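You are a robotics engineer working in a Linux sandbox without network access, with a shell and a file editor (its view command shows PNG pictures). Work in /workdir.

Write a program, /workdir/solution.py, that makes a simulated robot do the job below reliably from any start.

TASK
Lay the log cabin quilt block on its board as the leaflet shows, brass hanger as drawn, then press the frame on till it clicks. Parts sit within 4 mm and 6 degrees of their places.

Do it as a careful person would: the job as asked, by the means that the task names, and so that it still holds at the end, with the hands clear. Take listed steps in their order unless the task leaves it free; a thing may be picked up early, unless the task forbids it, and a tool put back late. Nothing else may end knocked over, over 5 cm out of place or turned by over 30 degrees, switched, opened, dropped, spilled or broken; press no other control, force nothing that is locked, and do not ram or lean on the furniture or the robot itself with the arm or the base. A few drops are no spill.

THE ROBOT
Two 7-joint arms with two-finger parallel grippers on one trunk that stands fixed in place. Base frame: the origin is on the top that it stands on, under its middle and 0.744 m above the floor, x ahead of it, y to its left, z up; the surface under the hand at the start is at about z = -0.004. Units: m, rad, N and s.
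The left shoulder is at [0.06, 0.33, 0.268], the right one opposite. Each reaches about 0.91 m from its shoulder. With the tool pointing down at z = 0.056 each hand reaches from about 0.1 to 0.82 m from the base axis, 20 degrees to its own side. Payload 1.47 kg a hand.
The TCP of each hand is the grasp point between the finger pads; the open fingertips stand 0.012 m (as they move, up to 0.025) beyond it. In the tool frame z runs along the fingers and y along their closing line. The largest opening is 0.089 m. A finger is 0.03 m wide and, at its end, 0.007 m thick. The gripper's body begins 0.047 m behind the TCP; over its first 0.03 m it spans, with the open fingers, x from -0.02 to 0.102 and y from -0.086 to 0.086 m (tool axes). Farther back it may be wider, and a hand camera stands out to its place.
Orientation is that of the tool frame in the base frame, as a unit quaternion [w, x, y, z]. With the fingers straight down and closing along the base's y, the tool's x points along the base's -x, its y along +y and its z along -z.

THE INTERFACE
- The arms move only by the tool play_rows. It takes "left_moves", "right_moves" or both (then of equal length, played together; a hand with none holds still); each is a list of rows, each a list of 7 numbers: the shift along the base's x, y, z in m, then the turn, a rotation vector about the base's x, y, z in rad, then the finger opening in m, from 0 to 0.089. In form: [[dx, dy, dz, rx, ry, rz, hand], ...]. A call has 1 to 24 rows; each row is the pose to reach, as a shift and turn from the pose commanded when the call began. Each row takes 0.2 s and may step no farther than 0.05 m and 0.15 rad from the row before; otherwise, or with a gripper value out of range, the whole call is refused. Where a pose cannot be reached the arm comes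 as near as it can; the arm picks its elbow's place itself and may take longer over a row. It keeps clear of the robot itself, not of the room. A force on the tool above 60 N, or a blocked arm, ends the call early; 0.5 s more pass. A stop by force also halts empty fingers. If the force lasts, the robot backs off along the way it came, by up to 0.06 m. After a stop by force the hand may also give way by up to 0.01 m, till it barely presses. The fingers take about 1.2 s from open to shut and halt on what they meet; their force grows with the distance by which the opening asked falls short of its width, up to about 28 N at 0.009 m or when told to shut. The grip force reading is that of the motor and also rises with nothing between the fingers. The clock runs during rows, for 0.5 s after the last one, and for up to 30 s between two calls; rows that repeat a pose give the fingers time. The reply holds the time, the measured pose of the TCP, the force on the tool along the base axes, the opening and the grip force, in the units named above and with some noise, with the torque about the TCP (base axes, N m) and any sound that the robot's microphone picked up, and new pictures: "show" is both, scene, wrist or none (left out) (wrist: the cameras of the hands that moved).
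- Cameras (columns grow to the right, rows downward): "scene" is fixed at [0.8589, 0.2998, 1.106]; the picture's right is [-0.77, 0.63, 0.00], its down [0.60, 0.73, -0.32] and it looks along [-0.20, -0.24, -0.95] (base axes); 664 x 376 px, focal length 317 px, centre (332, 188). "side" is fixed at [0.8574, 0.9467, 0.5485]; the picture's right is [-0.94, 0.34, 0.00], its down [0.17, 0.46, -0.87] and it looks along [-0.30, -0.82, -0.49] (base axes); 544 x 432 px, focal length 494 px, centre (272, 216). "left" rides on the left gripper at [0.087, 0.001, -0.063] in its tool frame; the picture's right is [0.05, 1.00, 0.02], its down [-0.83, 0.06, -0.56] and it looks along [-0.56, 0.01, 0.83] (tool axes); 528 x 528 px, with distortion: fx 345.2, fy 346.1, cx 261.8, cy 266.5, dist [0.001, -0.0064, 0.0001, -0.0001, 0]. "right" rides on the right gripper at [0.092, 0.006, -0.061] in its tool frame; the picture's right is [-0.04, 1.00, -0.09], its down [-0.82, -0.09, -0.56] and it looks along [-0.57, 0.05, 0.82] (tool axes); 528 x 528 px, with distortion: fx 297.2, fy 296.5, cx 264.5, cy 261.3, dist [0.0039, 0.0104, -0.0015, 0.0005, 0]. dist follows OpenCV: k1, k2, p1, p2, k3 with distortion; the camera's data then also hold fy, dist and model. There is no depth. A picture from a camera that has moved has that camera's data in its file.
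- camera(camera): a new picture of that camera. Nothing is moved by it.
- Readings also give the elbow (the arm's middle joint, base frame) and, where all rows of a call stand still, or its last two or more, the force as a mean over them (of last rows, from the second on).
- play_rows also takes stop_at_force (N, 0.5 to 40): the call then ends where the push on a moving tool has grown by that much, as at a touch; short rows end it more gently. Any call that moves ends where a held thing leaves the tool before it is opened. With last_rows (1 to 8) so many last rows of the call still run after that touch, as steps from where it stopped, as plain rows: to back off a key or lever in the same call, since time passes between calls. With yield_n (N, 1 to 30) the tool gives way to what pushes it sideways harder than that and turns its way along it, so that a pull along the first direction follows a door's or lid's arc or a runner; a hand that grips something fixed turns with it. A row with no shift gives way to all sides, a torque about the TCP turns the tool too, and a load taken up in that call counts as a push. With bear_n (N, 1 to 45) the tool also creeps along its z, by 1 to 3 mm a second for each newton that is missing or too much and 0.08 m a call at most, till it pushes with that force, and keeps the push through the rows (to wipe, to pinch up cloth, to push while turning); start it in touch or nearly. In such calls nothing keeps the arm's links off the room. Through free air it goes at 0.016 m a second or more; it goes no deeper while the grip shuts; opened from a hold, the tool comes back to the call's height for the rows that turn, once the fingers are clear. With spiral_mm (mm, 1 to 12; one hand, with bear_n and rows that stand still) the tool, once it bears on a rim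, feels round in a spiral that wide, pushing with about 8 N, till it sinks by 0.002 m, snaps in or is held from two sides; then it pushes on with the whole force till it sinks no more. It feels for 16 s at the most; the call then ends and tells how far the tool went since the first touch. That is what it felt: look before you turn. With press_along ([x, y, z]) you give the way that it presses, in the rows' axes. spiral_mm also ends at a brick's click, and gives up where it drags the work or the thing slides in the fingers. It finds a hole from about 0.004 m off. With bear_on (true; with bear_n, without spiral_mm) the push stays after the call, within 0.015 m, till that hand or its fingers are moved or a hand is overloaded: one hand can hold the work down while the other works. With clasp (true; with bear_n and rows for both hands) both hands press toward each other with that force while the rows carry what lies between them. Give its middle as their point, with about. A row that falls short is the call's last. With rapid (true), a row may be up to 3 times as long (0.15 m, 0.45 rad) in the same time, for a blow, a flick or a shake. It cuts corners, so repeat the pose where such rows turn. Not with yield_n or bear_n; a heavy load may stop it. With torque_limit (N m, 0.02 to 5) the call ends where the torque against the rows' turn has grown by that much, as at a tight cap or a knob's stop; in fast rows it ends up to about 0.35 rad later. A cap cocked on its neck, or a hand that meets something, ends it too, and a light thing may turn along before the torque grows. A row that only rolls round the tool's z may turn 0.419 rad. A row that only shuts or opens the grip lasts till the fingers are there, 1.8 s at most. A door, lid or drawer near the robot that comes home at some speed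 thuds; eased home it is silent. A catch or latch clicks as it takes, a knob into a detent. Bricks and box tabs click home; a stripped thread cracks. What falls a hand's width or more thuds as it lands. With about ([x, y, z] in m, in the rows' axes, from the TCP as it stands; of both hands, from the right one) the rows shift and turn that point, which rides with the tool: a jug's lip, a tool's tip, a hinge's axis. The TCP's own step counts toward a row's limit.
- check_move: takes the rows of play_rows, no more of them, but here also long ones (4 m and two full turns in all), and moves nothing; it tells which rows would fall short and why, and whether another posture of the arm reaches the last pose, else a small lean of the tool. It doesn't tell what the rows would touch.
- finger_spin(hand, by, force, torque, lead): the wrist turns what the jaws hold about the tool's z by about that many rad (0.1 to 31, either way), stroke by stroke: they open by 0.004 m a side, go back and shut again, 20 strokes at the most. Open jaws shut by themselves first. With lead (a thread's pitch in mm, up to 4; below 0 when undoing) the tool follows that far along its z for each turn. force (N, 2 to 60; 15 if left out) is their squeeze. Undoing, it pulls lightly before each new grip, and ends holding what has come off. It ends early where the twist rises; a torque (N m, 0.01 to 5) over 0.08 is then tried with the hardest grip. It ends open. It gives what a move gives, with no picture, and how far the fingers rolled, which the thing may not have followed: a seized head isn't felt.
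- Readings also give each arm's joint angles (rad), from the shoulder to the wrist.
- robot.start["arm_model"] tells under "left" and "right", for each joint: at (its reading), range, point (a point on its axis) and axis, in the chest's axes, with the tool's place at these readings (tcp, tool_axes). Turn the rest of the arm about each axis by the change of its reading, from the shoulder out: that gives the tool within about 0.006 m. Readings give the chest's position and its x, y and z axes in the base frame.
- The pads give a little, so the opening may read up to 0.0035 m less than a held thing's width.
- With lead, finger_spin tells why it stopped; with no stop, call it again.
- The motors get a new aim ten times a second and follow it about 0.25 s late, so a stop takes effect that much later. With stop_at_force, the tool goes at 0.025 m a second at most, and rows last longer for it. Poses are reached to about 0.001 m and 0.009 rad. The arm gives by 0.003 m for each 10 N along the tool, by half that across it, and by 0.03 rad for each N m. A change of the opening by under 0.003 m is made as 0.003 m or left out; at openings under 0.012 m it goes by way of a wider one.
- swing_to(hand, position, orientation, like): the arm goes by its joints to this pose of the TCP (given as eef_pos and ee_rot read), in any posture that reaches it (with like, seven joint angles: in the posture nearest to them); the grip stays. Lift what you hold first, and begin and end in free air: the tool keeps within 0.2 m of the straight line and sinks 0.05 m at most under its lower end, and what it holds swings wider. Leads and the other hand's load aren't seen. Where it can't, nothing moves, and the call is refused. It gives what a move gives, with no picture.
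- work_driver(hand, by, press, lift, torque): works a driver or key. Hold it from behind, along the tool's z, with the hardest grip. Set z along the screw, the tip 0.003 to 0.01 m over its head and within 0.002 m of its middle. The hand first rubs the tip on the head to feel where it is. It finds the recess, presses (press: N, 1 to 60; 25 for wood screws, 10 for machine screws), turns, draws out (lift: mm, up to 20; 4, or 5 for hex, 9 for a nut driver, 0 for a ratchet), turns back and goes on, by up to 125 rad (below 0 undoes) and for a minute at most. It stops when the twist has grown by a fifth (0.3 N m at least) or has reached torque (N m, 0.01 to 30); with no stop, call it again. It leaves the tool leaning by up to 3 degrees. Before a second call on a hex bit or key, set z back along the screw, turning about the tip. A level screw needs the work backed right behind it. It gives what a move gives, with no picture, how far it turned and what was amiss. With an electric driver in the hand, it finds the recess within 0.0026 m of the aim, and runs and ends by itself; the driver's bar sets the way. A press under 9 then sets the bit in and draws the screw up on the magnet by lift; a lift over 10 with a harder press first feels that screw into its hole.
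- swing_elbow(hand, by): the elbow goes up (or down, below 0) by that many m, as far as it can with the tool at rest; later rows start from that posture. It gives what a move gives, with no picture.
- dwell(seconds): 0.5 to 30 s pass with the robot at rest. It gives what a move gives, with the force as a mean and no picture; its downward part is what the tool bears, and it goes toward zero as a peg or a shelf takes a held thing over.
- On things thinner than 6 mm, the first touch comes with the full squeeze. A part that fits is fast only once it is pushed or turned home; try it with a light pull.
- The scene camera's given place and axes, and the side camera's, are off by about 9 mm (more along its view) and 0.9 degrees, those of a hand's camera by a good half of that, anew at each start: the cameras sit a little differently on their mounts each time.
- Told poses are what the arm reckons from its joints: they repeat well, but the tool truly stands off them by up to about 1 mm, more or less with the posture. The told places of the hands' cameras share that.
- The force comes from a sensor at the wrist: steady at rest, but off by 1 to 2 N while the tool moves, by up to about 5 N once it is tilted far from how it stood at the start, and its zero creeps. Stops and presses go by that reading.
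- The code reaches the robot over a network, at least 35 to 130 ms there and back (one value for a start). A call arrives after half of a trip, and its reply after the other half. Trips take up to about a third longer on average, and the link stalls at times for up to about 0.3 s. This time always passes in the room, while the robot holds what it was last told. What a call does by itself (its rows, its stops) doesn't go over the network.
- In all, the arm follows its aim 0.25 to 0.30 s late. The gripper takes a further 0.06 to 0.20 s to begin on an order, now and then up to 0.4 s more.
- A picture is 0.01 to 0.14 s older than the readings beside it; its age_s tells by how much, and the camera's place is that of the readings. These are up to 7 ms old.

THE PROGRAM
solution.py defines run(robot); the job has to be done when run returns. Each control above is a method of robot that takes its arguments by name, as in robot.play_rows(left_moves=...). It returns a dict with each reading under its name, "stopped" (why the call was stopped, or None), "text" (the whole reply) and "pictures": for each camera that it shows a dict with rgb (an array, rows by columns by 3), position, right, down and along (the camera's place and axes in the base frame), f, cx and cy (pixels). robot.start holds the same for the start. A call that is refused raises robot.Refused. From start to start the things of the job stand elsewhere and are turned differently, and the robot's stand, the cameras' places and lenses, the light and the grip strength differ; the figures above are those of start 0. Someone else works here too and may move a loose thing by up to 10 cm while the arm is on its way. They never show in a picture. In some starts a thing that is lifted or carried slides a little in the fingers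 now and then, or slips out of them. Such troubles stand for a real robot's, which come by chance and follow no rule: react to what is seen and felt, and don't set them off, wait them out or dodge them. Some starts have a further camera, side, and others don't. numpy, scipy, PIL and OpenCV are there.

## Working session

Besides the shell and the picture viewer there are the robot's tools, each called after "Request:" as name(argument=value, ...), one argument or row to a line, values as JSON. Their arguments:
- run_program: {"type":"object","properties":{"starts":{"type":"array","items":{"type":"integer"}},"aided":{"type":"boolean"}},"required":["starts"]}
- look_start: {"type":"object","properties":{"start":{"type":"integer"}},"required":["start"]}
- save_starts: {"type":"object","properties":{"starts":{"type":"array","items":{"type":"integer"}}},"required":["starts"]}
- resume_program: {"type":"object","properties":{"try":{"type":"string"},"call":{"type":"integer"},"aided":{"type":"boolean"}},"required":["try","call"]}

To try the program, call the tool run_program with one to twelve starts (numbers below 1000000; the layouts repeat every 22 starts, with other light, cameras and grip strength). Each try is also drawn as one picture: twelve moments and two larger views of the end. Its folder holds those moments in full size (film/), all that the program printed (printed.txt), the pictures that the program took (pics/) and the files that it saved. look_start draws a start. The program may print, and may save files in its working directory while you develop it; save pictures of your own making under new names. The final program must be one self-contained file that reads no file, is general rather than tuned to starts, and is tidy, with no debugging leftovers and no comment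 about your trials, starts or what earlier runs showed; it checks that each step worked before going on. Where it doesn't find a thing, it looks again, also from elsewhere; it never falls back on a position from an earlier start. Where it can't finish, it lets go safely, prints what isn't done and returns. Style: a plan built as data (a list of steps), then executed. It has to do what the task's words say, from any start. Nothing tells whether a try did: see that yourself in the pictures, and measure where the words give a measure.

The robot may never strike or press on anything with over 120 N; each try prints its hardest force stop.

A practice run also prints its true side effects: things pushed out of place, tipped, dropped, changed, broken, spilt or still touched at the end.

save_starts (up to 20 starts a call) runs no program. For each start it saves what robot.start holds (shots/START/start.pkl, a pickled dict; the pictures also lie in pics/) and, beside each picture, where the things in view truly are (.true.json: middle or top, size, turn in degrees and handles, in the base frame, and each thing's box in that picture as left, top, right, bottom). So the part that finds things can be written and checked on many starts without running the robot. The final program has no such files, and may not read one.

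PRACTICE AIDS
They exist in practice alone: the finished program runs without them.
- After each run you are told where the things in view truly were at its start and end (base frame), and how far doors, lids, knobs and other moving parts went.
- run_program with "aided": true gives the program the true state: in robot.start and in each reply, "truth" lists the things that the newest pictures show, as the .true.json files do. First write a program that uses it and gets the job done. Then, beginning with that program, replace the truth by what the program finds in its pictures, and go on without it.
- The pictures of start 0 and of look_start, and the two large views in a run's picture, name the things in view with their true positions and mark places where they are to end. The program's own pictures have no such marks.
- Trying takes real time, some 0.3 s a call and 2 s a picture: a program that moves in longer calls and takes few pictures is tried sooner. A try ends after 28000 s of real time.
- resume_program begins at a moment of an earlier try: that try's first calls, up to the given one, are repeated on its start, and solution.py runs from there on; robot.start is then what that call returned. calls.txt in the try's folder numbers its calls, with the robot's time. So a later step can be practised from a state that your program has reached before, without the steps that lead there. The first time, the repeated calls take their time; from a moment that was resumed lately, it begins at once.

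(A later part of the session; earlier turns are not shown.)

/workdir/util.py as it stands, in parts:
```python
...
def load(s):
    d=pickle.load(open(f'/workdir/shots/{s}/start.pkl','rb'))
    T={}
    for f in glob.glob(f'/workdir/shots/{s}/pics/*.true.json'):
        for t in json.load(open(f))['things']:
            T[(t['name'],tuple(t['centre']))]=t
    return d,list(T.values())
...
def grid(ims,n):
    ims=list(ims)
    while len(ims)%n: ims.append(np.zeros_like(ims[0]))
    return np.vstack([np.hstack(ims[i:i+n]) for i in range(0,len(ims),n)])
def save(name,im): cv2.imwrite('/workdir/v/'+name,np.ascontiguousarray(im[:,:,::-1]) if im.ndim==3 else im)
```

View /workdir/v/a.png

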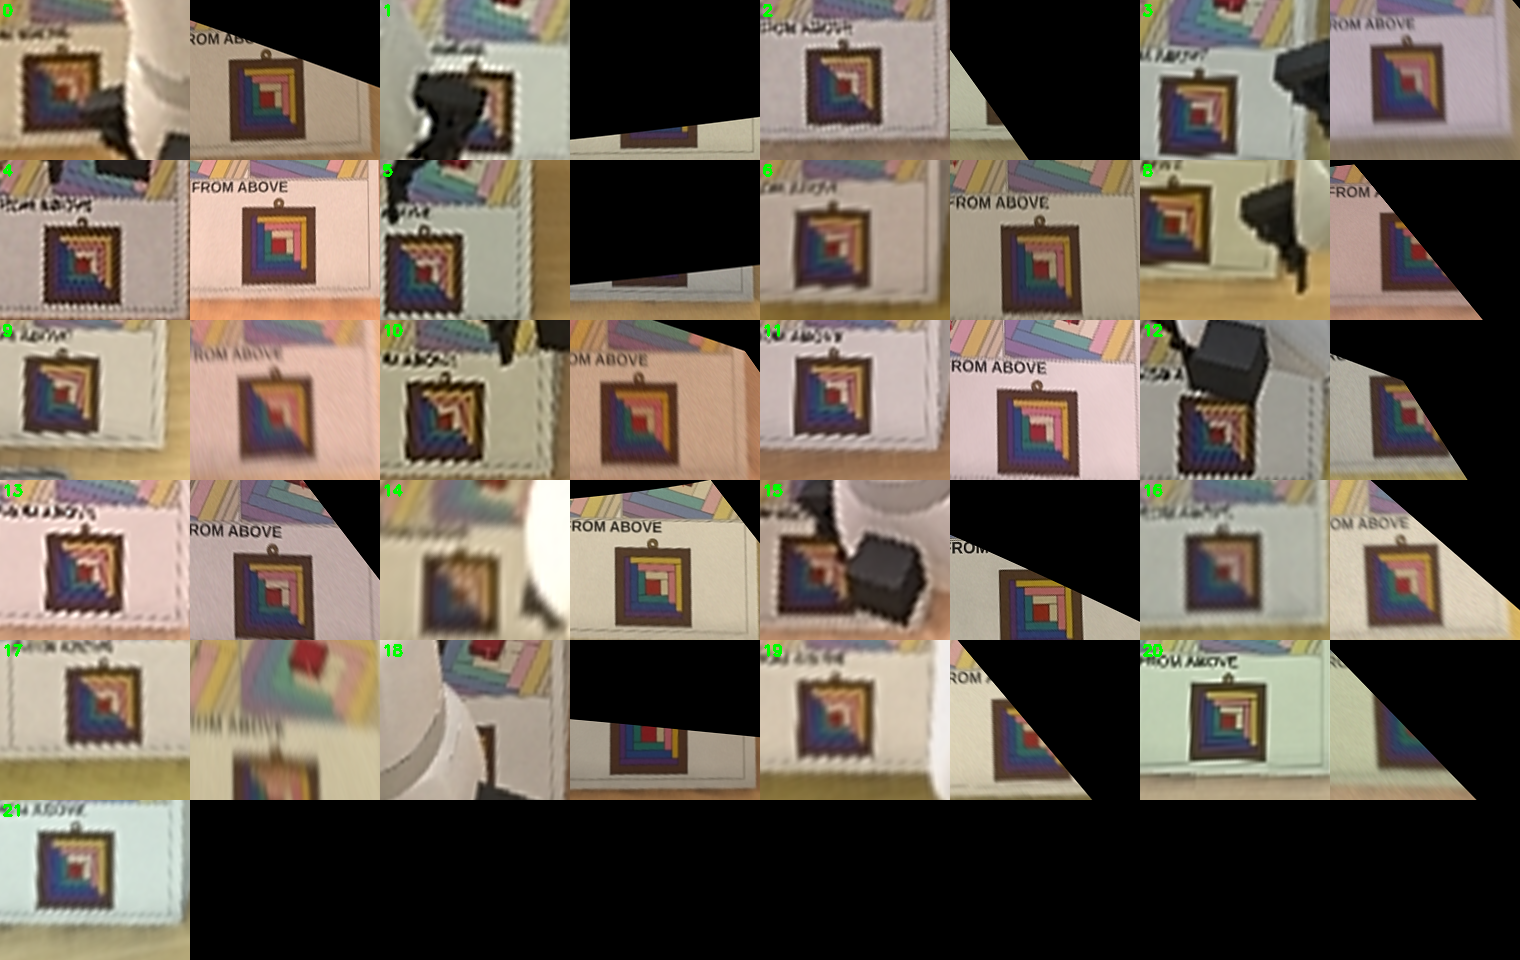

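```bash
cd /workdir; cat > base.py <<'E'
import numpy as np, pickle, os, time
from scipy.spatial.transform import Rotation as Rot
from scipy.optimize import least_squares

def down(yaw, tilt=0.0):
    return (Rot.from_euler('z', yaw) * Rot.from_euler('x', np.pi) * Rot.from_euler('y', tilt)).as_matrix()
def q2R(q): return Rot.from_quat([*q[1:], q[0]]).as_matrix()
def R2q(R):
    q = Rot.from_matrix(R).as_quat(); return [float(q[3]), *map(float, q[:3])]
LOG=[]
class Arm:
    def __init__(s, robot, side):
        s.r=robot; s.side=side; st=robot.start
        s.p=np.array(st[side+'_eef_pos']); s.R=q2R(st[side+'_ee_rot']); s.g=0.089
        s.last=st
        if 'arm_model' in st:
            s.m=st['arm_model'][side]; s.chest=np.array(st['chest position'])
    def fk(s,q):
        m=s.m; R=np.eye(3); t=np.zeros(3); P=[]
        for i in range(7):
            pt=np.array(m['point'][i]); ax=np.array(m['axis'][i])
            P.append(R@pt+t+s.chest)
            r=Rot.from_rotvec(ax*(q[i]-m['at'][i])).as_matrix()
            t=R@(pt-r@pt)+t; R=R@r
        return R@np.array(m['tcp'])+t+s.chest, R@np.array(m['tool_axes']).T, np.array(P)
    def ik(s,p,R):
        def f(q):
            a,b,_=s.fk(q); return np.r_[a-p,0.3*Rot.from_matrix(b@R.T).as_rotvec(),0.01*q[2]]
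        lo,hi=np.array(s.m['range']).T
        r=least_squares(f,[0,0.3,0,1.8,0,1.2,0],bounds=(lo,hi)); return r.x
    def note(s,r,tag=''):
        s.last=r; k=s.side
        print(tag,k,'t',r['time'],r[k+'_eef_pos'],'F',r[k+'_ft_force'],'T',r[k+'_torque'],'gap',r[k+'_finger_gap'],r[k+'_finger_force'],'q',r[k+'_joint angles'],r['stopped'])
        return r
    def swing(s,p,R):
        q=s.ik(np.array(p),R)
        r=s.r.swing_to(hand=s.side,position=list(map(float,p)),orientation=R2q(R),like=list(map(float,q)))
        s.p=np.array(p,float); s.R=R; print('like',q.round(2))
        return s.note(r,'swing')
    def go(s,p=None,R=None,g=None,step=0.04,hold=0,tag='go',**kw):
        p=s.p if p is None else np.array(p,float); R=s.R if R is None else R; g=s.g if g is None else g
        while True:
            d=p-s.p; w=Rot.from_matrix(R@s.R.T).as_rotvec()
            n=max(1,int(np.ceil(np.linalg.norm(d)/step-1e-6)),int(np.ceil(np.linalg.norm(w)/0.14)))
            k=min(n,24-hold)
            rows=[[*map(float,d*i/n),*map(float,w*i/n),float(g)] for i in range(1,k+1)]
            rows+= [rows[-1]]*hold
            r=s.r.play_rows(**{s.side+'_moves':rows},**kw); s.g=g
            s.p=s.p+d*k/n; s.R=Rot.from_rotvec(w*k/n).as_matrix()@s.R
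            if r['stopped'] or 'bear_n' in kw:
                s.p=np.array(r[s.side+'_eef_pos']); break
            if k==n: break
        return s.note(r,tag)
    def pic(s,tag,cam=None):
        r=s.r.camera(camera=cam or s.side)
        LOG.append((tag,s.side,r,{k:v for k,v in s.last.items() if k!='pictures'})); return r
def dump(): pickle.dump(LOG,open('log.pkl','wb'))
E
cat base.py > solution.py; cat >> solution.py <<'E'

def run(robot):
    print(os.getcwd(), os.listdir('.'))
    L=Arm(robot,'left'); R=Arm(robot,'right')
    try:
        R.go([0.45,-0.3,0.38])
        print(R.swing([0.5,-0.3,0.35],down(0))['text'])
        R.go([0.47,-0.25,0.2],down(0.15,-0.4)); r=R.pic('leaf'); print(r.keys(), r['text'])
        R.go([0.42,-0.15,0.09],down(0.15,-0.35)); R.pic('leaf2')
        R.go([0.42,-0.36,0.09],down(0.15,-0.35)); R.pic('leaf3')
        R.go([0.36,-0.3,0.2],down(0.15,-0.45)); R.pic('leaf4')
        R.go([0.6,-0.3,0.2],down(0)); R.pic('tray')
        R.go([0.6,-0.3,0.2],down(0,0.5)); R.pic('tray2')
        L.swing([0.5,0.15,0.3],down(0))
        L.go([0.55,0.0,0.15],down(0)); L.pic('b0')
        L.go([0.47,0.0,0.15],down(0,0.5)); L.pic('b1')
        L.go([0.5,0.0,0.1],down(0)); L.pic('b2')
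        L.go([0.5,0.0,0.1],down(1.57)); L.pic('b3')
        L.go([0.5,0.0,0.1],down(-1.57)); L.pic('b4')
        L.go([0.5,0.0,0.05],down(0),g=0.0,hold=4); L.pic('b5')
        print(L.go([0.5,0,-0.01],step=0.003,stop_at_force=3)['text'])
        print(L.go(hold=3)['text'])
        L.pic('touch','side')
        L.go([0.5,0,0.1],g=0.089)
        L.go([0.46,0.367,0.13],down(0)); L.pic('f0')
        L.go([0.44,0.367,0.07],down(0.7)); L.pic('f1')
    finally: dump()
E
```

```text
(no output)
```

Request:
run_program(
  starts=[0],
  aided=true,
)

```text
start 0: the program ran to its end; ended at 48 s after 35 calls; force stops 0; side effects: none; picture: runs/004_start0/film.png
truly, at the start (base frame, m): hearth square middle [0.629, -0.373, 0.009], turned 26.0 degrees; quilt strip middle [0.536, 0.537, 0.005], turned -121.0 degrees; quilt strip middle [0.636, 0.264, 0.008], turned 119.0 degrees; quilt strip middle [0.522, -0.21, 0.009], turned -82.0 degrees; quilt strip middle [0.683, -0.257, 0.009], turned -101.0 degrees; quilt strip middle [0.457, -0.383, 0.009], turned 87.0 degrees; quilt strip middle [0.695, -0.376, 0.009], turned -68.0 degrees; quilt strip middle [0.447, -0.23, 0.009], turned 99.0 degrees; quilt strip middle [0.523, -0.334, 0.009], turned -88.0 degrees; quilt strip middle [0.633, 0.384, 0.008], turned -83.0 degrees; quilt strip middle [0.628, -0.253, 0.009], turned -88.0 degrees; quilt strip middle [0.587, 0.298, 0.008], turned -97.0 degrees; quilt strip middle [0.562, -0.308, 0.009], turned -91.0 degrees; block frame middle [0.444, 0.367, 0.012], turned -94.0 degrees; backing board middle [0.501, 0.002, 0.007], turned 93.0 degrees; leaflet middle [0.25, -0.281, 0.129], turned 99.0 degrees
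truly, at the end (base frame, m): hearth square middle [0.629, -0.373, 0.009], turned 26.0 degrees; quilt strip middle [0.536, 0.537, 0.005], turned -121.0 degrees; quilt strip middle [0.636, 0.264, 0.008], turned 119.0 degrees; quilt strip middle [0.522, -0.21, 0.009], turned -82.0 degrees; quilt strip middle [0.683, -0.257, 0.009], turned -101.0 degrees; quilt strip middle [0.457, -0.383, 0.009], turned 87.0 degrees; quilt strip middle [0.695, -0.376, 0.009], turned -68.0 degrees; quilt strip middle [0.447, -0.23, 0.009], turned 99.0 degrees; quilt strip middle [0.523, -0.334, 0.009], turned -88.0 degrees; quilt strip middle [0.633, 0.384, 0.008], turned -83.0 degrees; quilt strip middle [0.628, -0.253, 0.009], turned -88.0 degrees; quilt strip middle [0.587, 0.298, 0.008], turned -97.0 degrees; quilt strip middle [0.562, -0.308, 0.009], turned -91.0 degrees; block frame middle [0.444, 0.367, 0.012], turned -94.0 degrees; frame tray middle [0.504, 0.352, 0.002], turned 91.0 degrees; strip tray middle [0.578, -0.305, 0.002], turned 90.0 degrees
 on the tool changed by as much as was asked; the commanded pose now lies on the row's line, as far along as the tool got
time: 41.0
left_eef_pos: [0.5003, 0.0, 0.0332]
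left_ee_rot: [0.001, 1.0, -0.003, -0.002]
left_ft_force: [-0.1, 0.1, 0.4]
left_torque: [-0.01, -0.04, 0.0]
left_finger_gap: 0.0
left_finger_force: 17.8
left_joint angles: [0.579, 0.539, 0.068, 1.906, -0.049, 0.7, 0.67]
left_elbow: [0.2221, 0.2199, 0.4931]
right_eef_pos: [0.5992, -0.3, 0.2005]
right_ee_rot: [0.001, 0.969, 0.0, 0.248]
right_ft_force: [0.0, 0.0, 0.3]
right_torque: [-0.01, 0.02, -0.05]
right_finger_gap: 0.089
right_finger_force: 0.0
right_joint angles: [0.094, 0.005, -0.038, 2.327, -0.096, 0.312, 0.14]
right_elbow: [0.1142, -0.327, 0.5608]
left joints allow a turn about the tool's z of: [4.363, -2.967]
chest position: [0.0, 0.0002, 0.2681]
chest axes: [[1.0, 0.0, 0.0], [0.0, 1.0, 0.0], [0.0, 0.0, 1.0]]
stopped in row 8 (left hand): the force on the tool changed by as much as was asked; the commanded pose now lies on the row's line, as far along as the tool got
go left t 42.5 [0.5003, 0.0, 0.0332] F [0.0, 0.1, 0.2] T [0.0, -0.02, 0.0] gap 0.0 18.0 q [0.579, 0.539, 0.068, 1.906, -0.049, 0.7, 0.67] None
time: 42.5
left_eef_pos: [0.5003, 0.0, 0.0332]
left_ee_rot: [0.001, 1.0, -0.003, -0.002]
left_ft_force: [0.0, 0.1, 0.2]
left_mean force: [-0.01, 0.06, 0.27]
left_torque: [0.0, -0.02, 0.0]
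left_finger_gap: 0.0
left_finger_force: 18.0
left_joint angles: [0.579, 0.539, 0.068, 1.906, -0.049, 0.7, 0.67]
left_elbow: [0.2221, 0.2199, 0.4931]
right_eef_pos: [0.5992, -0.3, 0.2005]
right_ee_rot: [0.001, 0.969, 0.0, 0.248]
right_ft_force: [-0.1, -0.1, 0.6]
right_mean force: [-0.01, 0.12, 0.35]
right_torque: [0.0, 0.02, -0.04]
right_finger_gap: 0.089
right_finger_force: 0.1
right_joint angles: [0.094, 0.005, -0.038, 2.327, -0.096, 0.312, 0.14]
right_elbow: [0.1142, -0.327, 0.5608]
left joints allow a turn about the tool's z of: [4.363, -2.967]
chest position: [0.0, 0.0002, 0.2681]
chest axes: [[1.0, 0.0, 0.0], [0.0, 1.0, 0.0], [0.0, 0.0, 1.0]]
go left t 43.5 [0.4997, 0.0006, 0.0993] F [0.4, -0.4, 0.0] T [0.04, 0.05, 0.0] gap 0.0467 0.0 q [0.574, 0.415, 0.075, 1.88, -0.038, 0.85, 0.672] None
go left t 46.1 [0.4597, 0.3675, 0.1299] F [0.0, -0.2, 0.2] T [0.04, 0.0, 0.0] gap 0.0883 0.0 q [0.133, -0.082, -0.227, 2.436, -0.021, 0.785, -0.079] None
go left t 47.8 [0.4399, 0.3669, 0.0695] F [0.3, 0.4, -0.2] T [-0.06, 0.03, 0.0] gap 0.0883 0.0 q [0.106, 0.005, -0.202, 2.557, -0.002, 0.583, 0.607] None
```

```bash
cd /workdir; ls runs/004_start0 runs/004_start0/pics; grep -E "^(go|swing|like|/|dict)" runs/004_start0/printed.txt | cut -c1-220; sed -n 20,30p runs/004_start0/printed.txt | cut -c1-300
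```

```text
runs/004_start0:
calls.txt
film
film.png
log.pkl
pics
printed.txt
solution.py

runs/004_start0/pics:
000_left.json
000_left.png
000_right.json
000_right.png
000_scene.json
000_scene.png
000_side.json
000_side.png
005_right.json
005_right.png
007_right.json
007_right.png
009_right.json
009_right.png
012_right.json
012_right.png
014_right.json
014_right.png
016_right.json
016_right.png
020_left.json
020_left.png
022_left.json
022_left.png
025_left.json
025_left.png
027_left.json
027_left.png
030_left.json
030_left.png
032_left.json
032_left.png
036_side.json
036_side.png
040_left.json
040_left.png
042_left.json
042_left.png
/workdir/runs/004_start0 ['.link', 'solution.py', 'printed.txt', 'pics']
go right t 1.0 [0.4498, -0.3005, 0.3804] F [-0.2, -0.2, 0.5] T [0.02, -0.02, -0.01] gap 0.089 0.0 q [1.515, -0.698, -0.951, 1.852, -0.553, 1.717, -2.539] None
like [ 0.07 -0.13  0.    1.83  0.    1.44  0.07]
swing right t 4.7 [0.4998, -0.3001, 0.3501] F [-0.1, -0.3, 0.4] T [0.04, 0.0, 0.0] gap 0.089 0.1 q [0.112, -0.126, -0.04, 1.827, -0.007, 1.44, 0.072] None
go right t 6.3 [0.47, -0.2498, 0.2004] F [-0.3, -0.2, -0.1] T [0.05, -0.04, 0.0] gap 0.089 0.0 q [0.168, 0.183, 0.019, 1.868, 0.01, 1.492, 0.035] None
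dict_keys(['stopped', 'text', 'taken', 'truth', 'pictures']) taken
go right t 7.8 [0.4196, -0.1499, 0.0897] F [0.0, 0.5, 0.3] T [-0.05, -0.01, 0.04] gap 0.089 0.1 q [0.298, 0.237, 0.124, 2.142, 0.07, 1.105, 0.234] None
go right t 10.5 [0.4204, -0.3592, 0.09] F [-0.2, 0.0, 0.4] T [0.02, -0.03, 0.02] gap 0.089 0.0 q [0.04, 0.122, -0.086, 2.293, -0.065, 1.072, -0.154] None
go right t 12.8 [0.3604, -0.3005, 0.2002] F [-0.4, -0.5, -0.1] T [0.06, -0.03, -0.02] gap 0.089 0.0 q [0.117, -0.152, -0.007, 2.265, -0.017, 1.478, -0.035] None
go right t 15.4 [0.5997, -0.2999, 0.1999] F [0.1, -0.4, 0.3] T [0.06, 0.01, -0.01] gap 0.089 0.1 q [0.084, 0.257, -0.031, 1.803, 0.009, 1.08, 0.049] None
go right t 17.1 [0.5996, -0.2993, 0.2007] F [0.3, -0.1, 0.0] T [0.01, 0.05, -0.05] gap 0.089 0.0 q [0.096, 0.005, -0.038, 2.327, -0.099, 0.311, 0.145] None
like [ 0.39 -0.01  0.    1.85 -0.    1.31  0.39]
swing left t 21.3 [0.4999, 0.1506, 0.2999] F [0.0, -0.1, 0.3] T [0.01, 0.01, 0.0] gap 0.089 0.1 q [0.305, -0.014, 0.08, 1.85, 0.0, 1.306, 0.386] None
go left t 23.2 [0.5497, -0.0002, 0.1495] F [0.1, 0.0, -0.5] T [0.0, 0.02, -0.01] gap 0.089 0.0 q [0.531, 0.476, 0.077, 1.628, -0.042, 1.038, 0.618] None
go left t 24.7 [0.4697, 0.0004, 0.1507] F [0.0, -0.9, -0.9] T [0.12, -0.06, 0.06] gap 0.089 0.0 q [0.792, 0.108, -0.051, 2.272, -0.733, 0.49, 1.354] None
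go left t 26.4 [0.4999, 0.0001, 0.1] F [0.1, 0.0, 0.5] T [0.0, 0.01, 0.0] gap 0.089 0.0 q [0.569, 0.417, 0.084, 1.874, -0.049, 0.855, 0.677] None
go left t 29.5 [0.5, 0.0002, 0.1] F [0.4, -0.1, 0.2] T [0.02, 0.05, -0.01] gap 0.089 0.0 q [0.794, 0.417, -0.166, 1.881, 0.087, 0.846, 2.155] None
go left t 34.8 [0.4996, -0.0001, 0.1001] F [-0.1, 0.2, -0.2] T [-0.04, -0.01, 0.0] gap 0.089 0.1 q [0.321, 0.438, 0.358, 1.878, -0.197, 0.86, -0.792] None
go left t 38.6 [0.5, 0.0001, 0.0501] F [-0.1, 0.2, 0.4] T [-0.03, -0.03, 0.0] gap 0.0 17.7 q [0.578, 0.504, 0.07, 1.902, -0.045, 0.737, 0.668] None
go left t 41.0 [0.5003, 0.0, 0.0332] F [-0.1, 0.1, 0.4] T [-0.01, -0.04, 0.0] gap 0.0 17.8 q [0.579, 0.539, 0.068, 1.906, -0.049, 0.7, 0.67] stopped in row 8 (left hand): the force on the tool changed by as much as was a
go left t 42.5 [0.5003, 0.0, 0.0332] F [0.0, 0.1, 0.2] T [0.0, -0.02, 0.0] gap 0.0 18.0 q [0.579, 0.539, 0.068, 1.906, -0.049, 0.7, 0.67] None
go left t 43.5 [0.4997, 0.0006, 0.0993] F [0.4, -0.4, 0.0] T [0.04, 0.05, 0.0] gap 0.0467 0.0 q [0.574, 0.415, 0.075, 1.88, -0.038, 0.85, 0.672] None
go left t 46.1 [0.4597, 0.3675, 0.1299] F [0.0, -0.2, 0.2] T [0.04, 0.0, 0.0] gap 0.0883 0.0 q [0.133, -0.082, -0.227, 2.436, -0.021, 0.785, -0.079] None
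go left t 47.8 [0.4399, 0.3669, 0.0695] F [0.3, 0.4, -0.2] T [-0.06, 0.03, 0.0] gap 0.0883 0.0 q [0.106, 0.005, -0.202, 2.557, -0.002, 0.583, 0.607] None
right_joint angles: [0.112, -0.126, -0.04, 1.827, -0.007, 1.44, 0.072]
right_elbow: [0.0761, -0.3298, 0.5651]
chest position: [0.0, 0.0002, 0.2681]
chest axes: [[1.0, 0.0, 0.0], [0.0, 1.0, 0.0], [0.0, 0.0, 1.0]]
go right t 6.3 [0.47, -0.2498, 0.2004] F [-0.3, -0.2, -0.1] T [0.05, -0.04, 0.0] gap 0.089 0.0 q [0.168, 0.183, 0.019, 1.868, 0.01, 1.492, 0.035] None
dict_keys(['stopped', 'text', 'taken', 'truth', 'pictures']) taken
go right t 7.8 [0.4196, -0.1499, 0.0897] F [0.0, 0.5, 0.3] T [-0.05, -0.01, 0.04] gap 0.089 0.1 q [0.298, 0.237, 0.124, 2.142, 0.07, 1.105, 0.234] None
go right t 10.5 [0.4204, -0.3592, 0.09] F [-0.2, 0.0, 0.4] T [0.02, -0.03, 0.02] gap 0.089 0.0 q [0.04, 0.122, -0.086, 2.293, -0.065, 1.072, -0.154] None
go right t 12.8 [0.3604, -0.3005, 0.2002] F [-0.4, -0.5, -0.1] T [0.06, -0.03, -0.02] gap 0.089 0.0 q [0.117, -0.152, -0.007, 2.265, -0.017, 1.478, -0.035] None
go right t 15.4 [0.5997, -0.2999, 0.1999] F [0.1, -0.4, 0.3] T [0.06, 0.01, -0.01] gap 0.089 0.1 q [0.084, 0.257, -0.031, 1.803, 0.009, 1.08, 0.049] None
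go right t 17.1 [0.5996, -0.2993, 0.2007] F [0.3, -0.1, 0.0] T [0.01, 0.05, -0.05] gap 0.089 0.0 q [0.096, 0.005, -0.038, 2.327, -0.099, 0.311, 0.145] None
```

```bash
cd /workdir; cat > show.py <<'E'
import sys
from util import *
L=pickle.load(open(sys.argv[1]+'/log.pkl','rb'))
n=int(sys.argv[2]); sc=float(sys.argv[3])
ims=[]
for tag in sys.argv[4:]:
    for t,side,r,last in L:
        if t==tag:
            im=list(r['pictures'].values())[0]['rgb']
            if im.shape[0]==528: im=im[::-1,::-1]
            o=np.zeros((528,544,3),np.uint8); o[:im.shape[0],:min(544,im.shape[1])]=im[:,:544]
            ims.append(cv2.resize(o,None,fx=sc,fy=sc,interpolation=cv2.INTER_CUBIC))
save('a.png',grid(ims,n))
E
python3 show.py runs/004_start0 2 1.3 leaf leaf2 leaf3 leaf4; cp v/a.png v/b.png; python3 show.py runs/004_start0 3 1 b1 b2 b5 f0 f1 tray2
```

```text
(no output)
```

View /workdir/v/b.png

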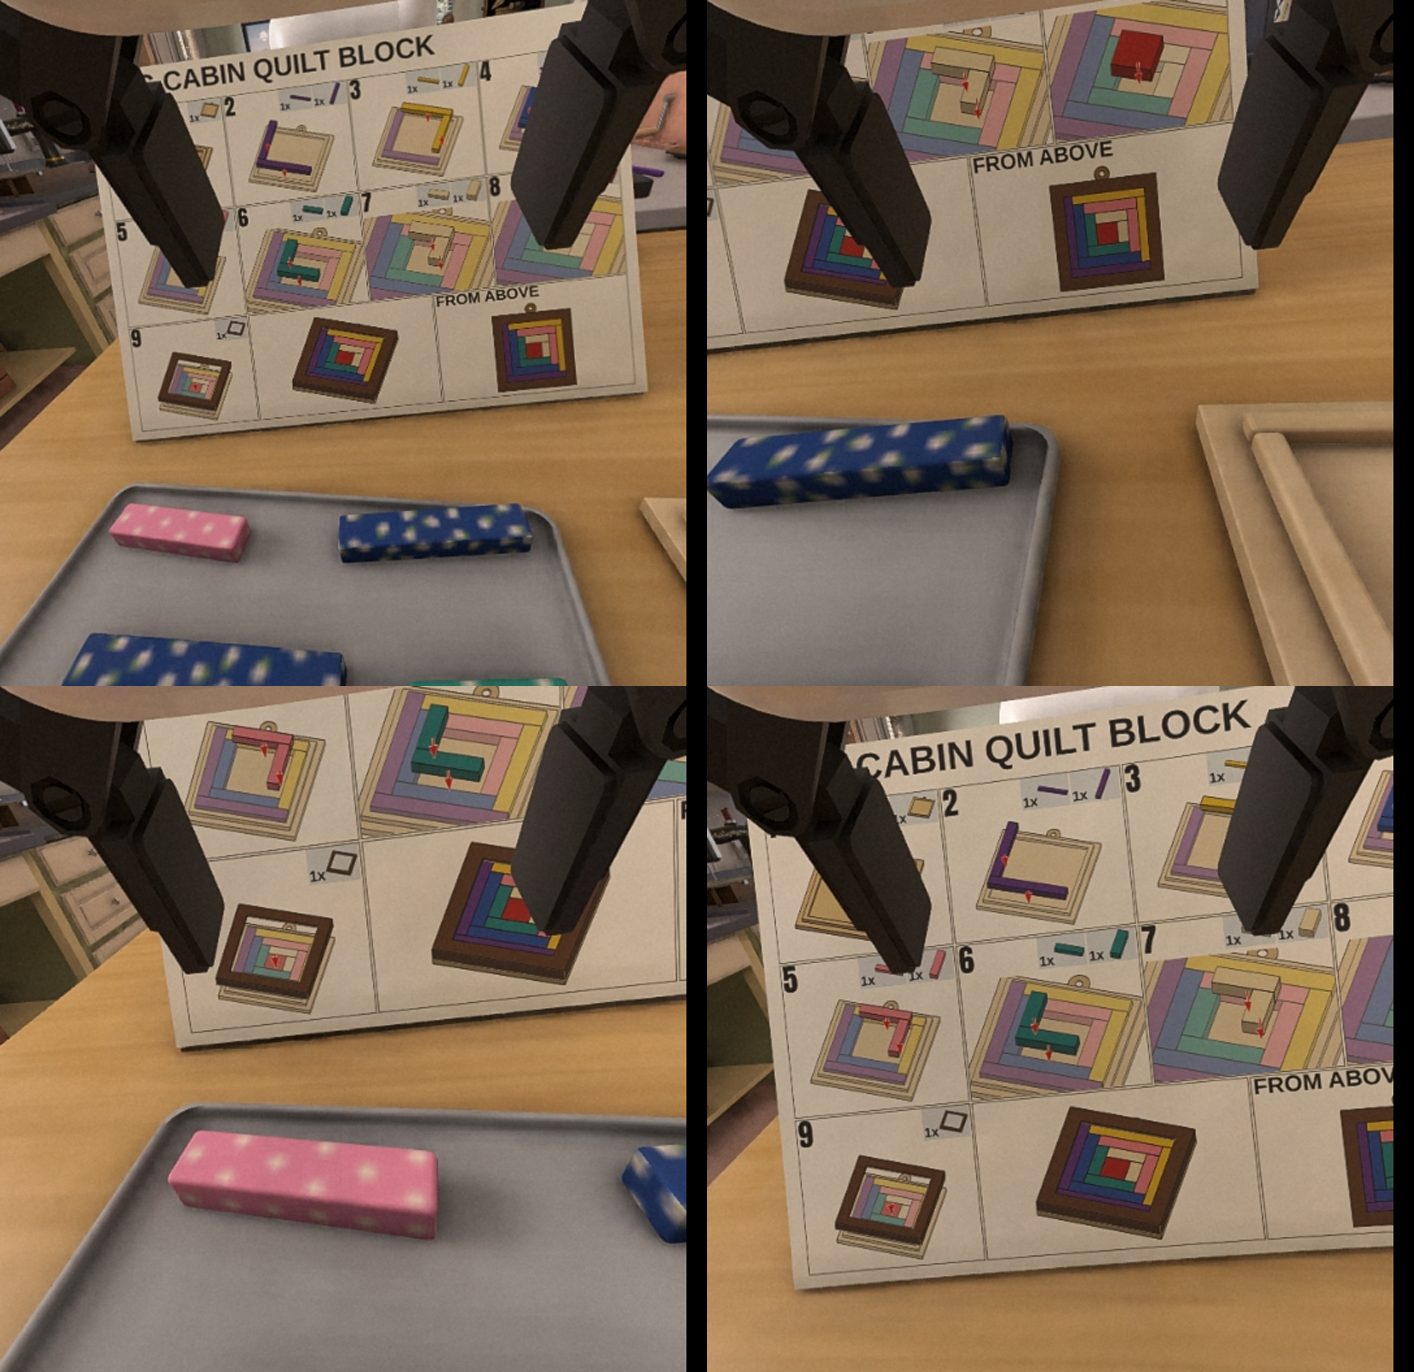

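View /workdir/v/a.png

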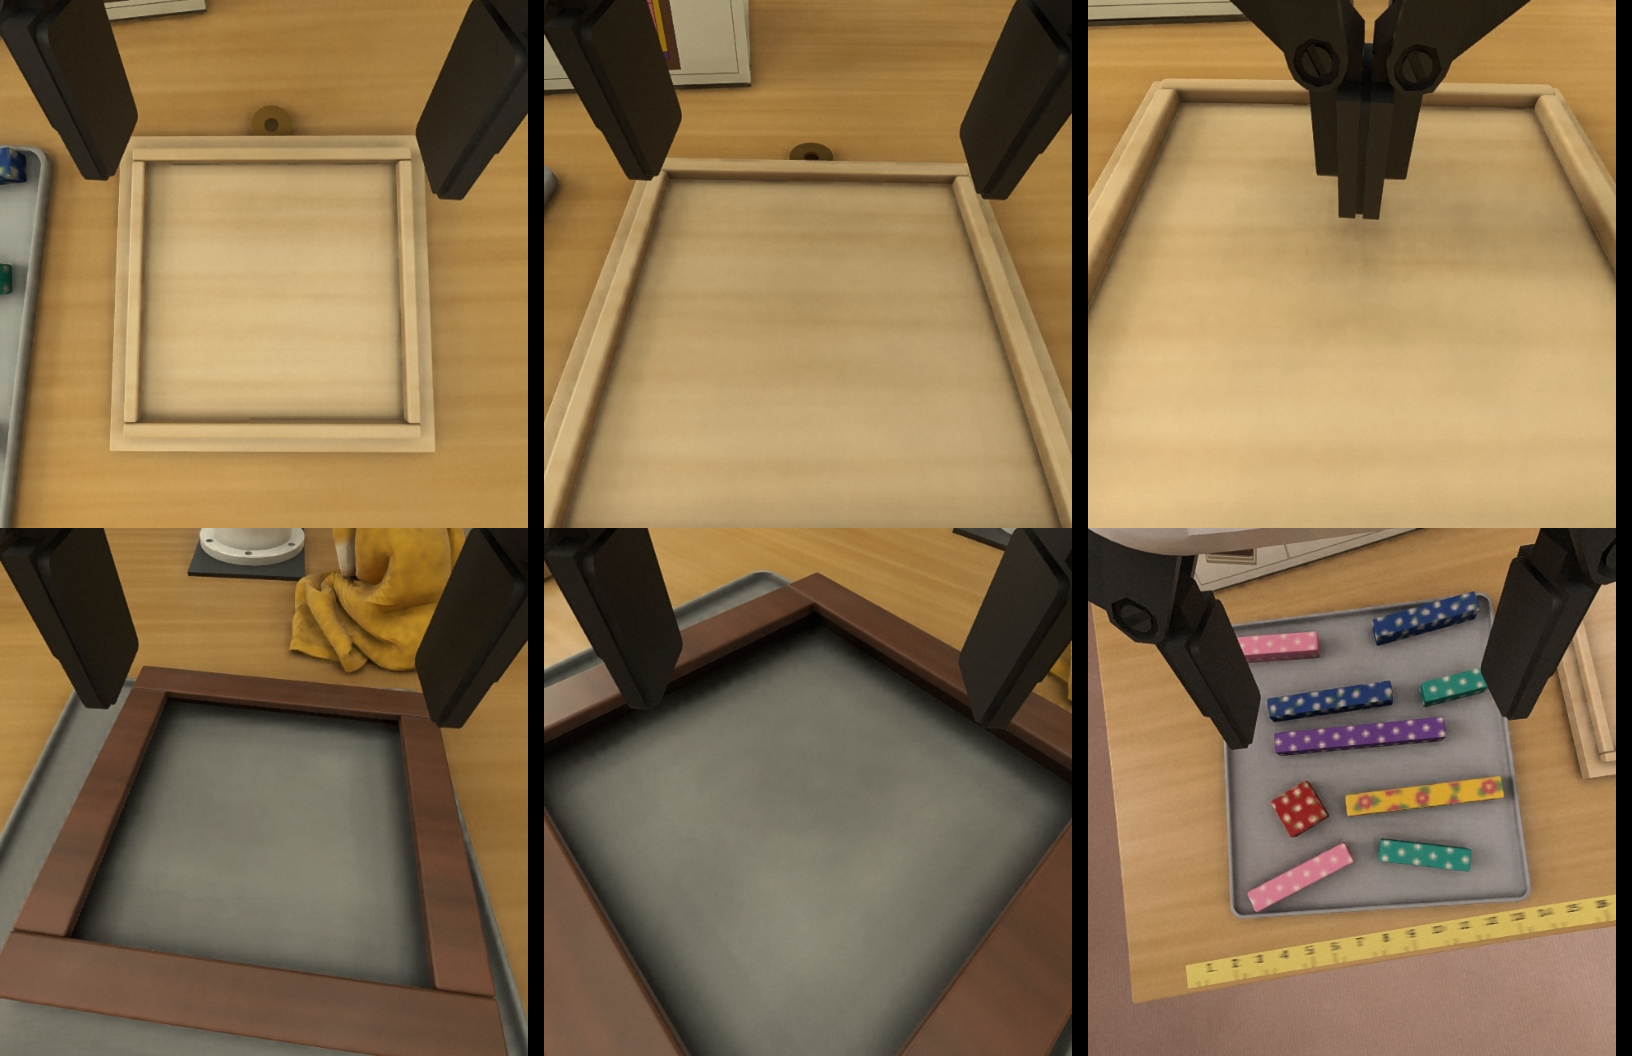

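```bash
cd /workdir; python3 -c "
from util import *
L={t:r for t,s,r,l in pickle.load(open('runs/004_start0/log.pkl','rb'))}
def g(t): return list(L[t]['pictures'].values())[0]['rgb'][::-1,::-1]
a=g('leaf2')[120:230,255:365]; b=g('leaf4')[90:200,190:300]; c=g('leaf3')[0:130,275:435][:, 10:140]
save('a.png',np.hstack([cv2.resize(np.clip(x*1.4,0,255).astype(np.uint8),(550,550),interpolation=cv2.INTER_CUBIC) for x in (a,b,c)]))
"
```

```text
(no output)
```

View /workdir/v/a.png

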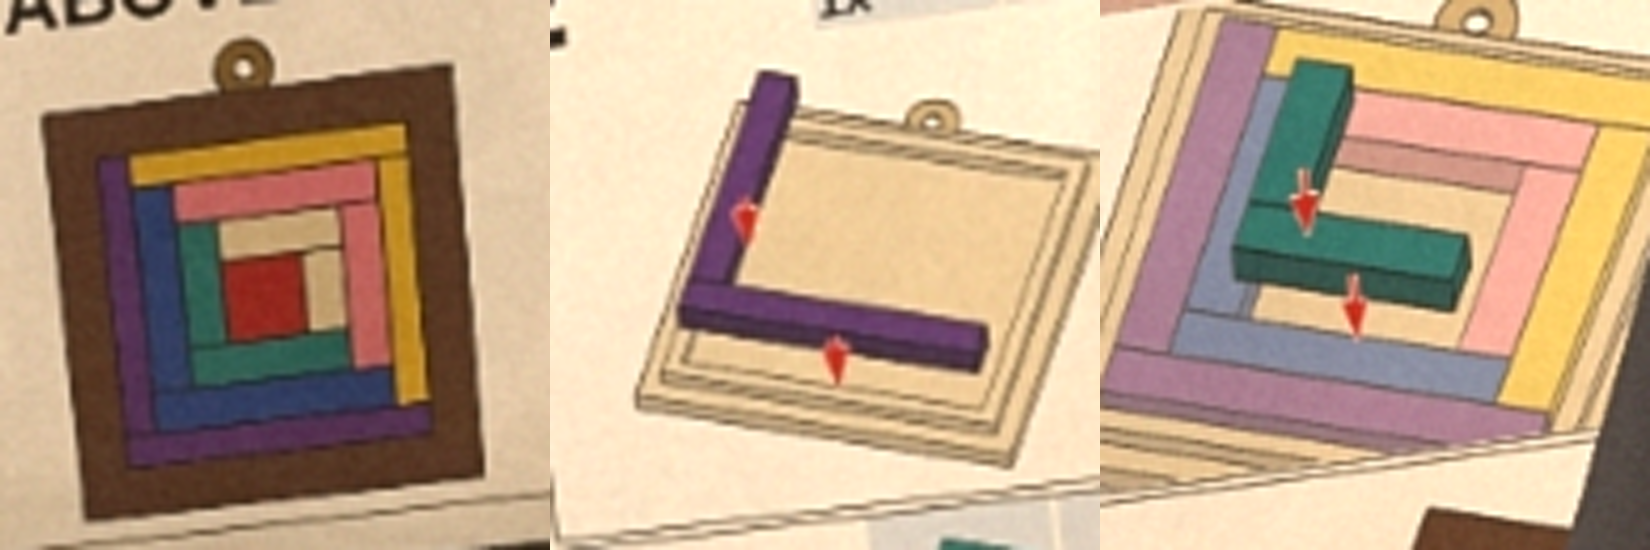

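```bash
cd /workdir; cat base.py > solution.py; cat >> solution.py <<'E'

def run(robot):
    L=Arm(robot,'left'); R=Arm(robot,'right')
    def touch(x,y,z0,g,tag,yaw=None):
        L.go([x,y,z0],None if yaw is None else down(yaw),g=g,hold=5,tag='-')
        L.go([x,y,-0.01],step=0.002,stop_at_force=3,tag='T '+tag)
        r=L.go(hold=8,bear_n=3,tag='B '+tag)
        L.go([x,y,0.06],tag='-')
    try:
        R.go([0.45,-0.4,0.38])
        L.swing([0.5,0.15,0.3],down(0))
        a=np.radians(3)
        for i,(yaw,tilt,h) in enumerate([(0,0.5,0.13),(1.6,0.45,0.13),(-1.6,0.45,0.13),(-3.1,0.4,0.13),(-0.8,0.1,0.17),(0.8,0,0.2)]):
            Rm=down(yaw,tilt); d=Rm@np.array([-0.5,0,0.866]); cam=np.array([0.501,0.002,0.01])-d*(h+0.11)
            L.go(cam-Rm@np.array([0.087,0,-0.063]),Rm,hold=1); L.pic('c%d'%i)
        for g in (0,0.02,0.04,0.06,0.089):
            touch(0.501,0.002,0.042,g,'floor%g'%g,a); L.pic('g%g'%g)
        touch(0.496,0.002+0.09,0.05,0,'rim')
        touch(0.5,0.16,0.035,0,'table')
        touch(0.444,0.367,0.06,0,'tray')
        touch(0.438,0.274,0.06,0,'frame')
        touch(0.587,0.298,0.06,0,'strip',np.radians(-97))
        L.go([0.5,0.0,0.06],down(a))
        n=np.array([-np.sin(a),np.cos(a),0]); c=np.array([0.501,0.002,0.036])
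        L.go(c+n*0.07,hold=2); L.pic('p0')
        L.go(c+n*0.085,step=0.001,stop_at_force=2.5,tag='side'); L.go(hold=3); print([t for t in L.pic('p1')['truth'] if 'board' in t['name']])
        L.go(c-n*0.065,hold=2)
        L.go(c-n*0.085,step=0.001,stop_at_force=6,tag='side'); L.go(hold=3); print([t for t in L.pic('p2')['truth'] if 'board' in t['name']])
        L.go(c+[0,0,0.03])
        # frame
        b=np.radians(-4); n=np.array([-np.sin(b),np.cos(b),0]); c=np.array([0.444,0.367,0.0])-n*0.093
        L.go(c+[0,0,0.07],down(b),g=0.045,hold=3); 
        L.go(c+[0,0,0.024+0.0245-0.011],hold=3); print(L.last['left_mean force'])
        L.go(g=0.0); L.pic('fr0')
        L.go(c+[0,0,0.09],step=0.01,hold=4); print(L.last['left_mean force'],[t for t in L.pic('fr1')['truth'] if 'block' in t['name']]); L.pic('fr2','side')
        L.go(c+[0,0,0.14],step=0.02,hold=15); print([t for t in L.pic('fr3')['truth'] if 'block' in t['name']])
        R.swing([0.5,-0.2,0.35],down(0)); R.go([0.47,0.05,0.09],down(-1.57,-0.9)); R.pic('fr4')
    finally: dump()
E
```

```text
(no output)
```

Request:
run_program(
  starts=[0],
  aided=true,
)

```text
start 0: the program ran to its end; ended at 132 s after 82 calls; force stops 1, the hardest at 63 N; side effects: none; picture: runs/005_start0/film.png
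truly, at the start (base frame, m): hearth square middle [0.629, -0.373, 0.009], turned 26.0 degrees; quilt strip middle [0.536, 0.537, 0.005], turned -121.0 degrees; quilt strip middle [0.636, 0.264, 0.008], turned 119.0 degrees; quilt strip middle [0.522, -0.21, 0.009], turned -82.0 degrees; quilt strip middle [0.683, -0.257, 0.009], turned -101.0 degrees; quilt strip middle [0.457, -0.383, 0.009], turned 87.0 degrees; quilt strip middle [0.695, -0.376, 0.009], turned -68.0 degrees; quilt strip middle [0.447, -0.23, 0.009], turned 99.0 degrees; quilt strip middle [0.523, -0.334, 0.009], turned -88.0 degrees; quilt strip middle [0.633, 0.384, 0.008], turned -83.0 degrees; quilt strip middle [0.628, -0.253, 0.009], turned -88.0 degrees; quilt strip middle [0.587, 0.298, 0.008], turned -97.0 degrees; quilt strip middle [0.562, -0.308, 0.009], turned -91.0 degrees; block frame middle [0.444, 0.367, 0.012], turned -94.0 degrees; backing board middle [0.501, 0.002, 0.007], turned 93.0 degrees; leaflet middle [0.25, -0.281, 0.129], turned 99.0 degrees
truly, at the end (base frame, m): hearth square middle [0.629, -0.373, 0.009], turned 26.0 degrees; quilt strip middle [0.536, 0.537, 0.005], turned -121.0 degrees; quilt strip middle [0.638, 0.264, 0.008], turned 119.0 degrees; quilt strip middle [0.522, -0.21, 0.009], turned -82.0 degrees; quilt strip middle [0.683, -0.257, 0.009], turned -101.0 degrees; quilt strip middle [0.457, -0.383, 0.009], turned 87.0 degrees; quilt strip middle [0.695, -0.376, 0.009], turned -68.0 degrees; quilt strip middle [0.447, -0.23, 0.009], turned 99.0 degrees; quilt strip middle [0.523, -0.334, 0.009], turned -88.0 degrees; quilt strip middle [0.634, 0.383, 0.008], turned -83.0 degrees; quilt strip middle [0.628, -0.253, 0.009], turned -88.0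 degrees; quilt strip middle [0.588, 0.298, 0.008], turned -97.0 degrees; quilt strip middle [0.562, -0.308, 0.009], turned -91.0 degrees; block frame middle [0.445, 0.367, 0.012], turned -94.0 degrees; backing board middle [0.514, -0.043, 0.007], turned 89.0 degrees; frame tray middle [0.505, 0.352, 0.002], turned 91.0 degrees
.211, 1.972, 0.63, 0.899, 1.71] None
[{'name': 'backing board', 'centre': [0.511, 0.001, 0.007], 'size': [0.212, 0.237, 0.021], 'yaw': 86.0, 'tilt': 0, 'foot_top_z': [-0.004, 0.017]}]
go left t 103.7 [0.5042, -0.0648, 0.0375] F [-1.1, 0.3, 3.9] T [0.04, -0.02, 0.0] gap 0.0 23.0 q [1.625, 1.237, -1.127, 1.424, 0.559, 1.19, 1.958] None
side left t 108.3 [0.5062, -0.0835, 0.0374] F [-0.7, 2.2, 4.2] T [0.03, -0.08, -0.05] gap 0.0 23.2 q [1.587, 1.278, -1.131, 1.312, 0.571, 1.251, 1.986] None
go left t 109.7 [0.5062, -0.0835, 0.0374] F [-0.8, 2.1, 4.2] T [0.06, -0.09, -0.05] gap 0.0 22.2 q [1.587, 1.278, -1.131, 1.312, 0.571, 1.251, 1.986] None
[{'name': 'backing board', 'centre': [0.514, -0.043, 0.007], 'size': [0.212, 0.237, 0.021], 'yaw': 89.0, 'tilt': 0, 'foot_top_z': [-0.004, 0.017]}]
go left t 111.0 [0.5005, 0.0019, 0.0659] F [-0.6, 0.2, -0.2] T [0.02, -0.1, -0.04] gap 0.0 22.6 q [1.747, 1.14, -1.218, 1.721, 0.569, 1.084, 1.826] None
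go left t 113.6 [0.4375, 0.2738, 0.0698] F [-0.7, -0.5, -0.3] T [0.09, -0.1, -0.02] gap 0.0448 0.1 q [2.011, 0.815, -1.44, 2.667, 0.661, 0.429, 1.278] None
go left t 115.7 [0.4403, 0.2766, 0.0462] F [-2.7, 5.3, 25.3] T [-0.01, -0.34, 0.0] gap 0.0464 8.0 q [1.908, 0.805, -1.3, 2.669, 0.714, 0.319, 1.292] None
[-5.39, 5.5, 26.73]
go left t 117.6 [0.4505, 0.2699, 0.0523] F [-1.7, -1.1, 5.5] T [0.0, -0.12, -0.05] gap 0.0 22.8 q [1.908, 0.813, -1.306, 2.649, 0.716, 0.309, 1.295] stopped in row 1 (left hand): the held thing left the tool; the commanded pose is now the measured one
go left t 120.1 [0.4366, 0.275, 0.0877] F [-0.5, -0.6, -0.6] T [0.12, -0.1, -0.01] gap 0.0 22.4 q [2.1, 0.834, -1.522, 2.702, 0.667, 0.428, 1.281] None
[-0.62, -0.54, -0.48] [{'name': 'block frame', 'centre': [0.445, 0.367, 0.012], 'size': [0.212, 0.212, 0.024], 'yaw': -94.0, 'tilt': 0, 'foot_top_z': [0.0, 0.024]}]
go left t 124.4 [0.4359, 0.2752, 0.1374] F [-0.6, 0.0, -0.2] T [0.02, -0.09, -0.04] gap 0.0 22.5 q [2.232, 0.902, -1.744, 2.681, 0.602, 0.597, 1.246] None
[{'name': 'block frame', 'centre': [0.445, 0.367, 0.012], 'size': [0.212, 0.212, 0.024], 'yaw': -94.0, 'tilt': 0, 'foot_top_z': [0.0, 0.024]}]
like [ 0.29 -0.07  0.    1.77  0.    1.44  0.29]
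swing right t 128.7 [0.5003, -0.2002, 0.35] F [0.1, -0.7, 0.6] T [0.12, 0.03, -0.01] gap 0.089 0.0 q [0.38, -0.066, -0.091, 1.766, -0.003, 1.44, 0.29] None
go right t 131.9 [0.4706, 0.05, 0.09] F [0.3, 0.3, 0.9] T [-0.15, -0.01, 0.12] gap 0.089 0.2 q [0.347, 0.391, 0.223, 2.15, 1.482, 0.663, 0.833] None
```

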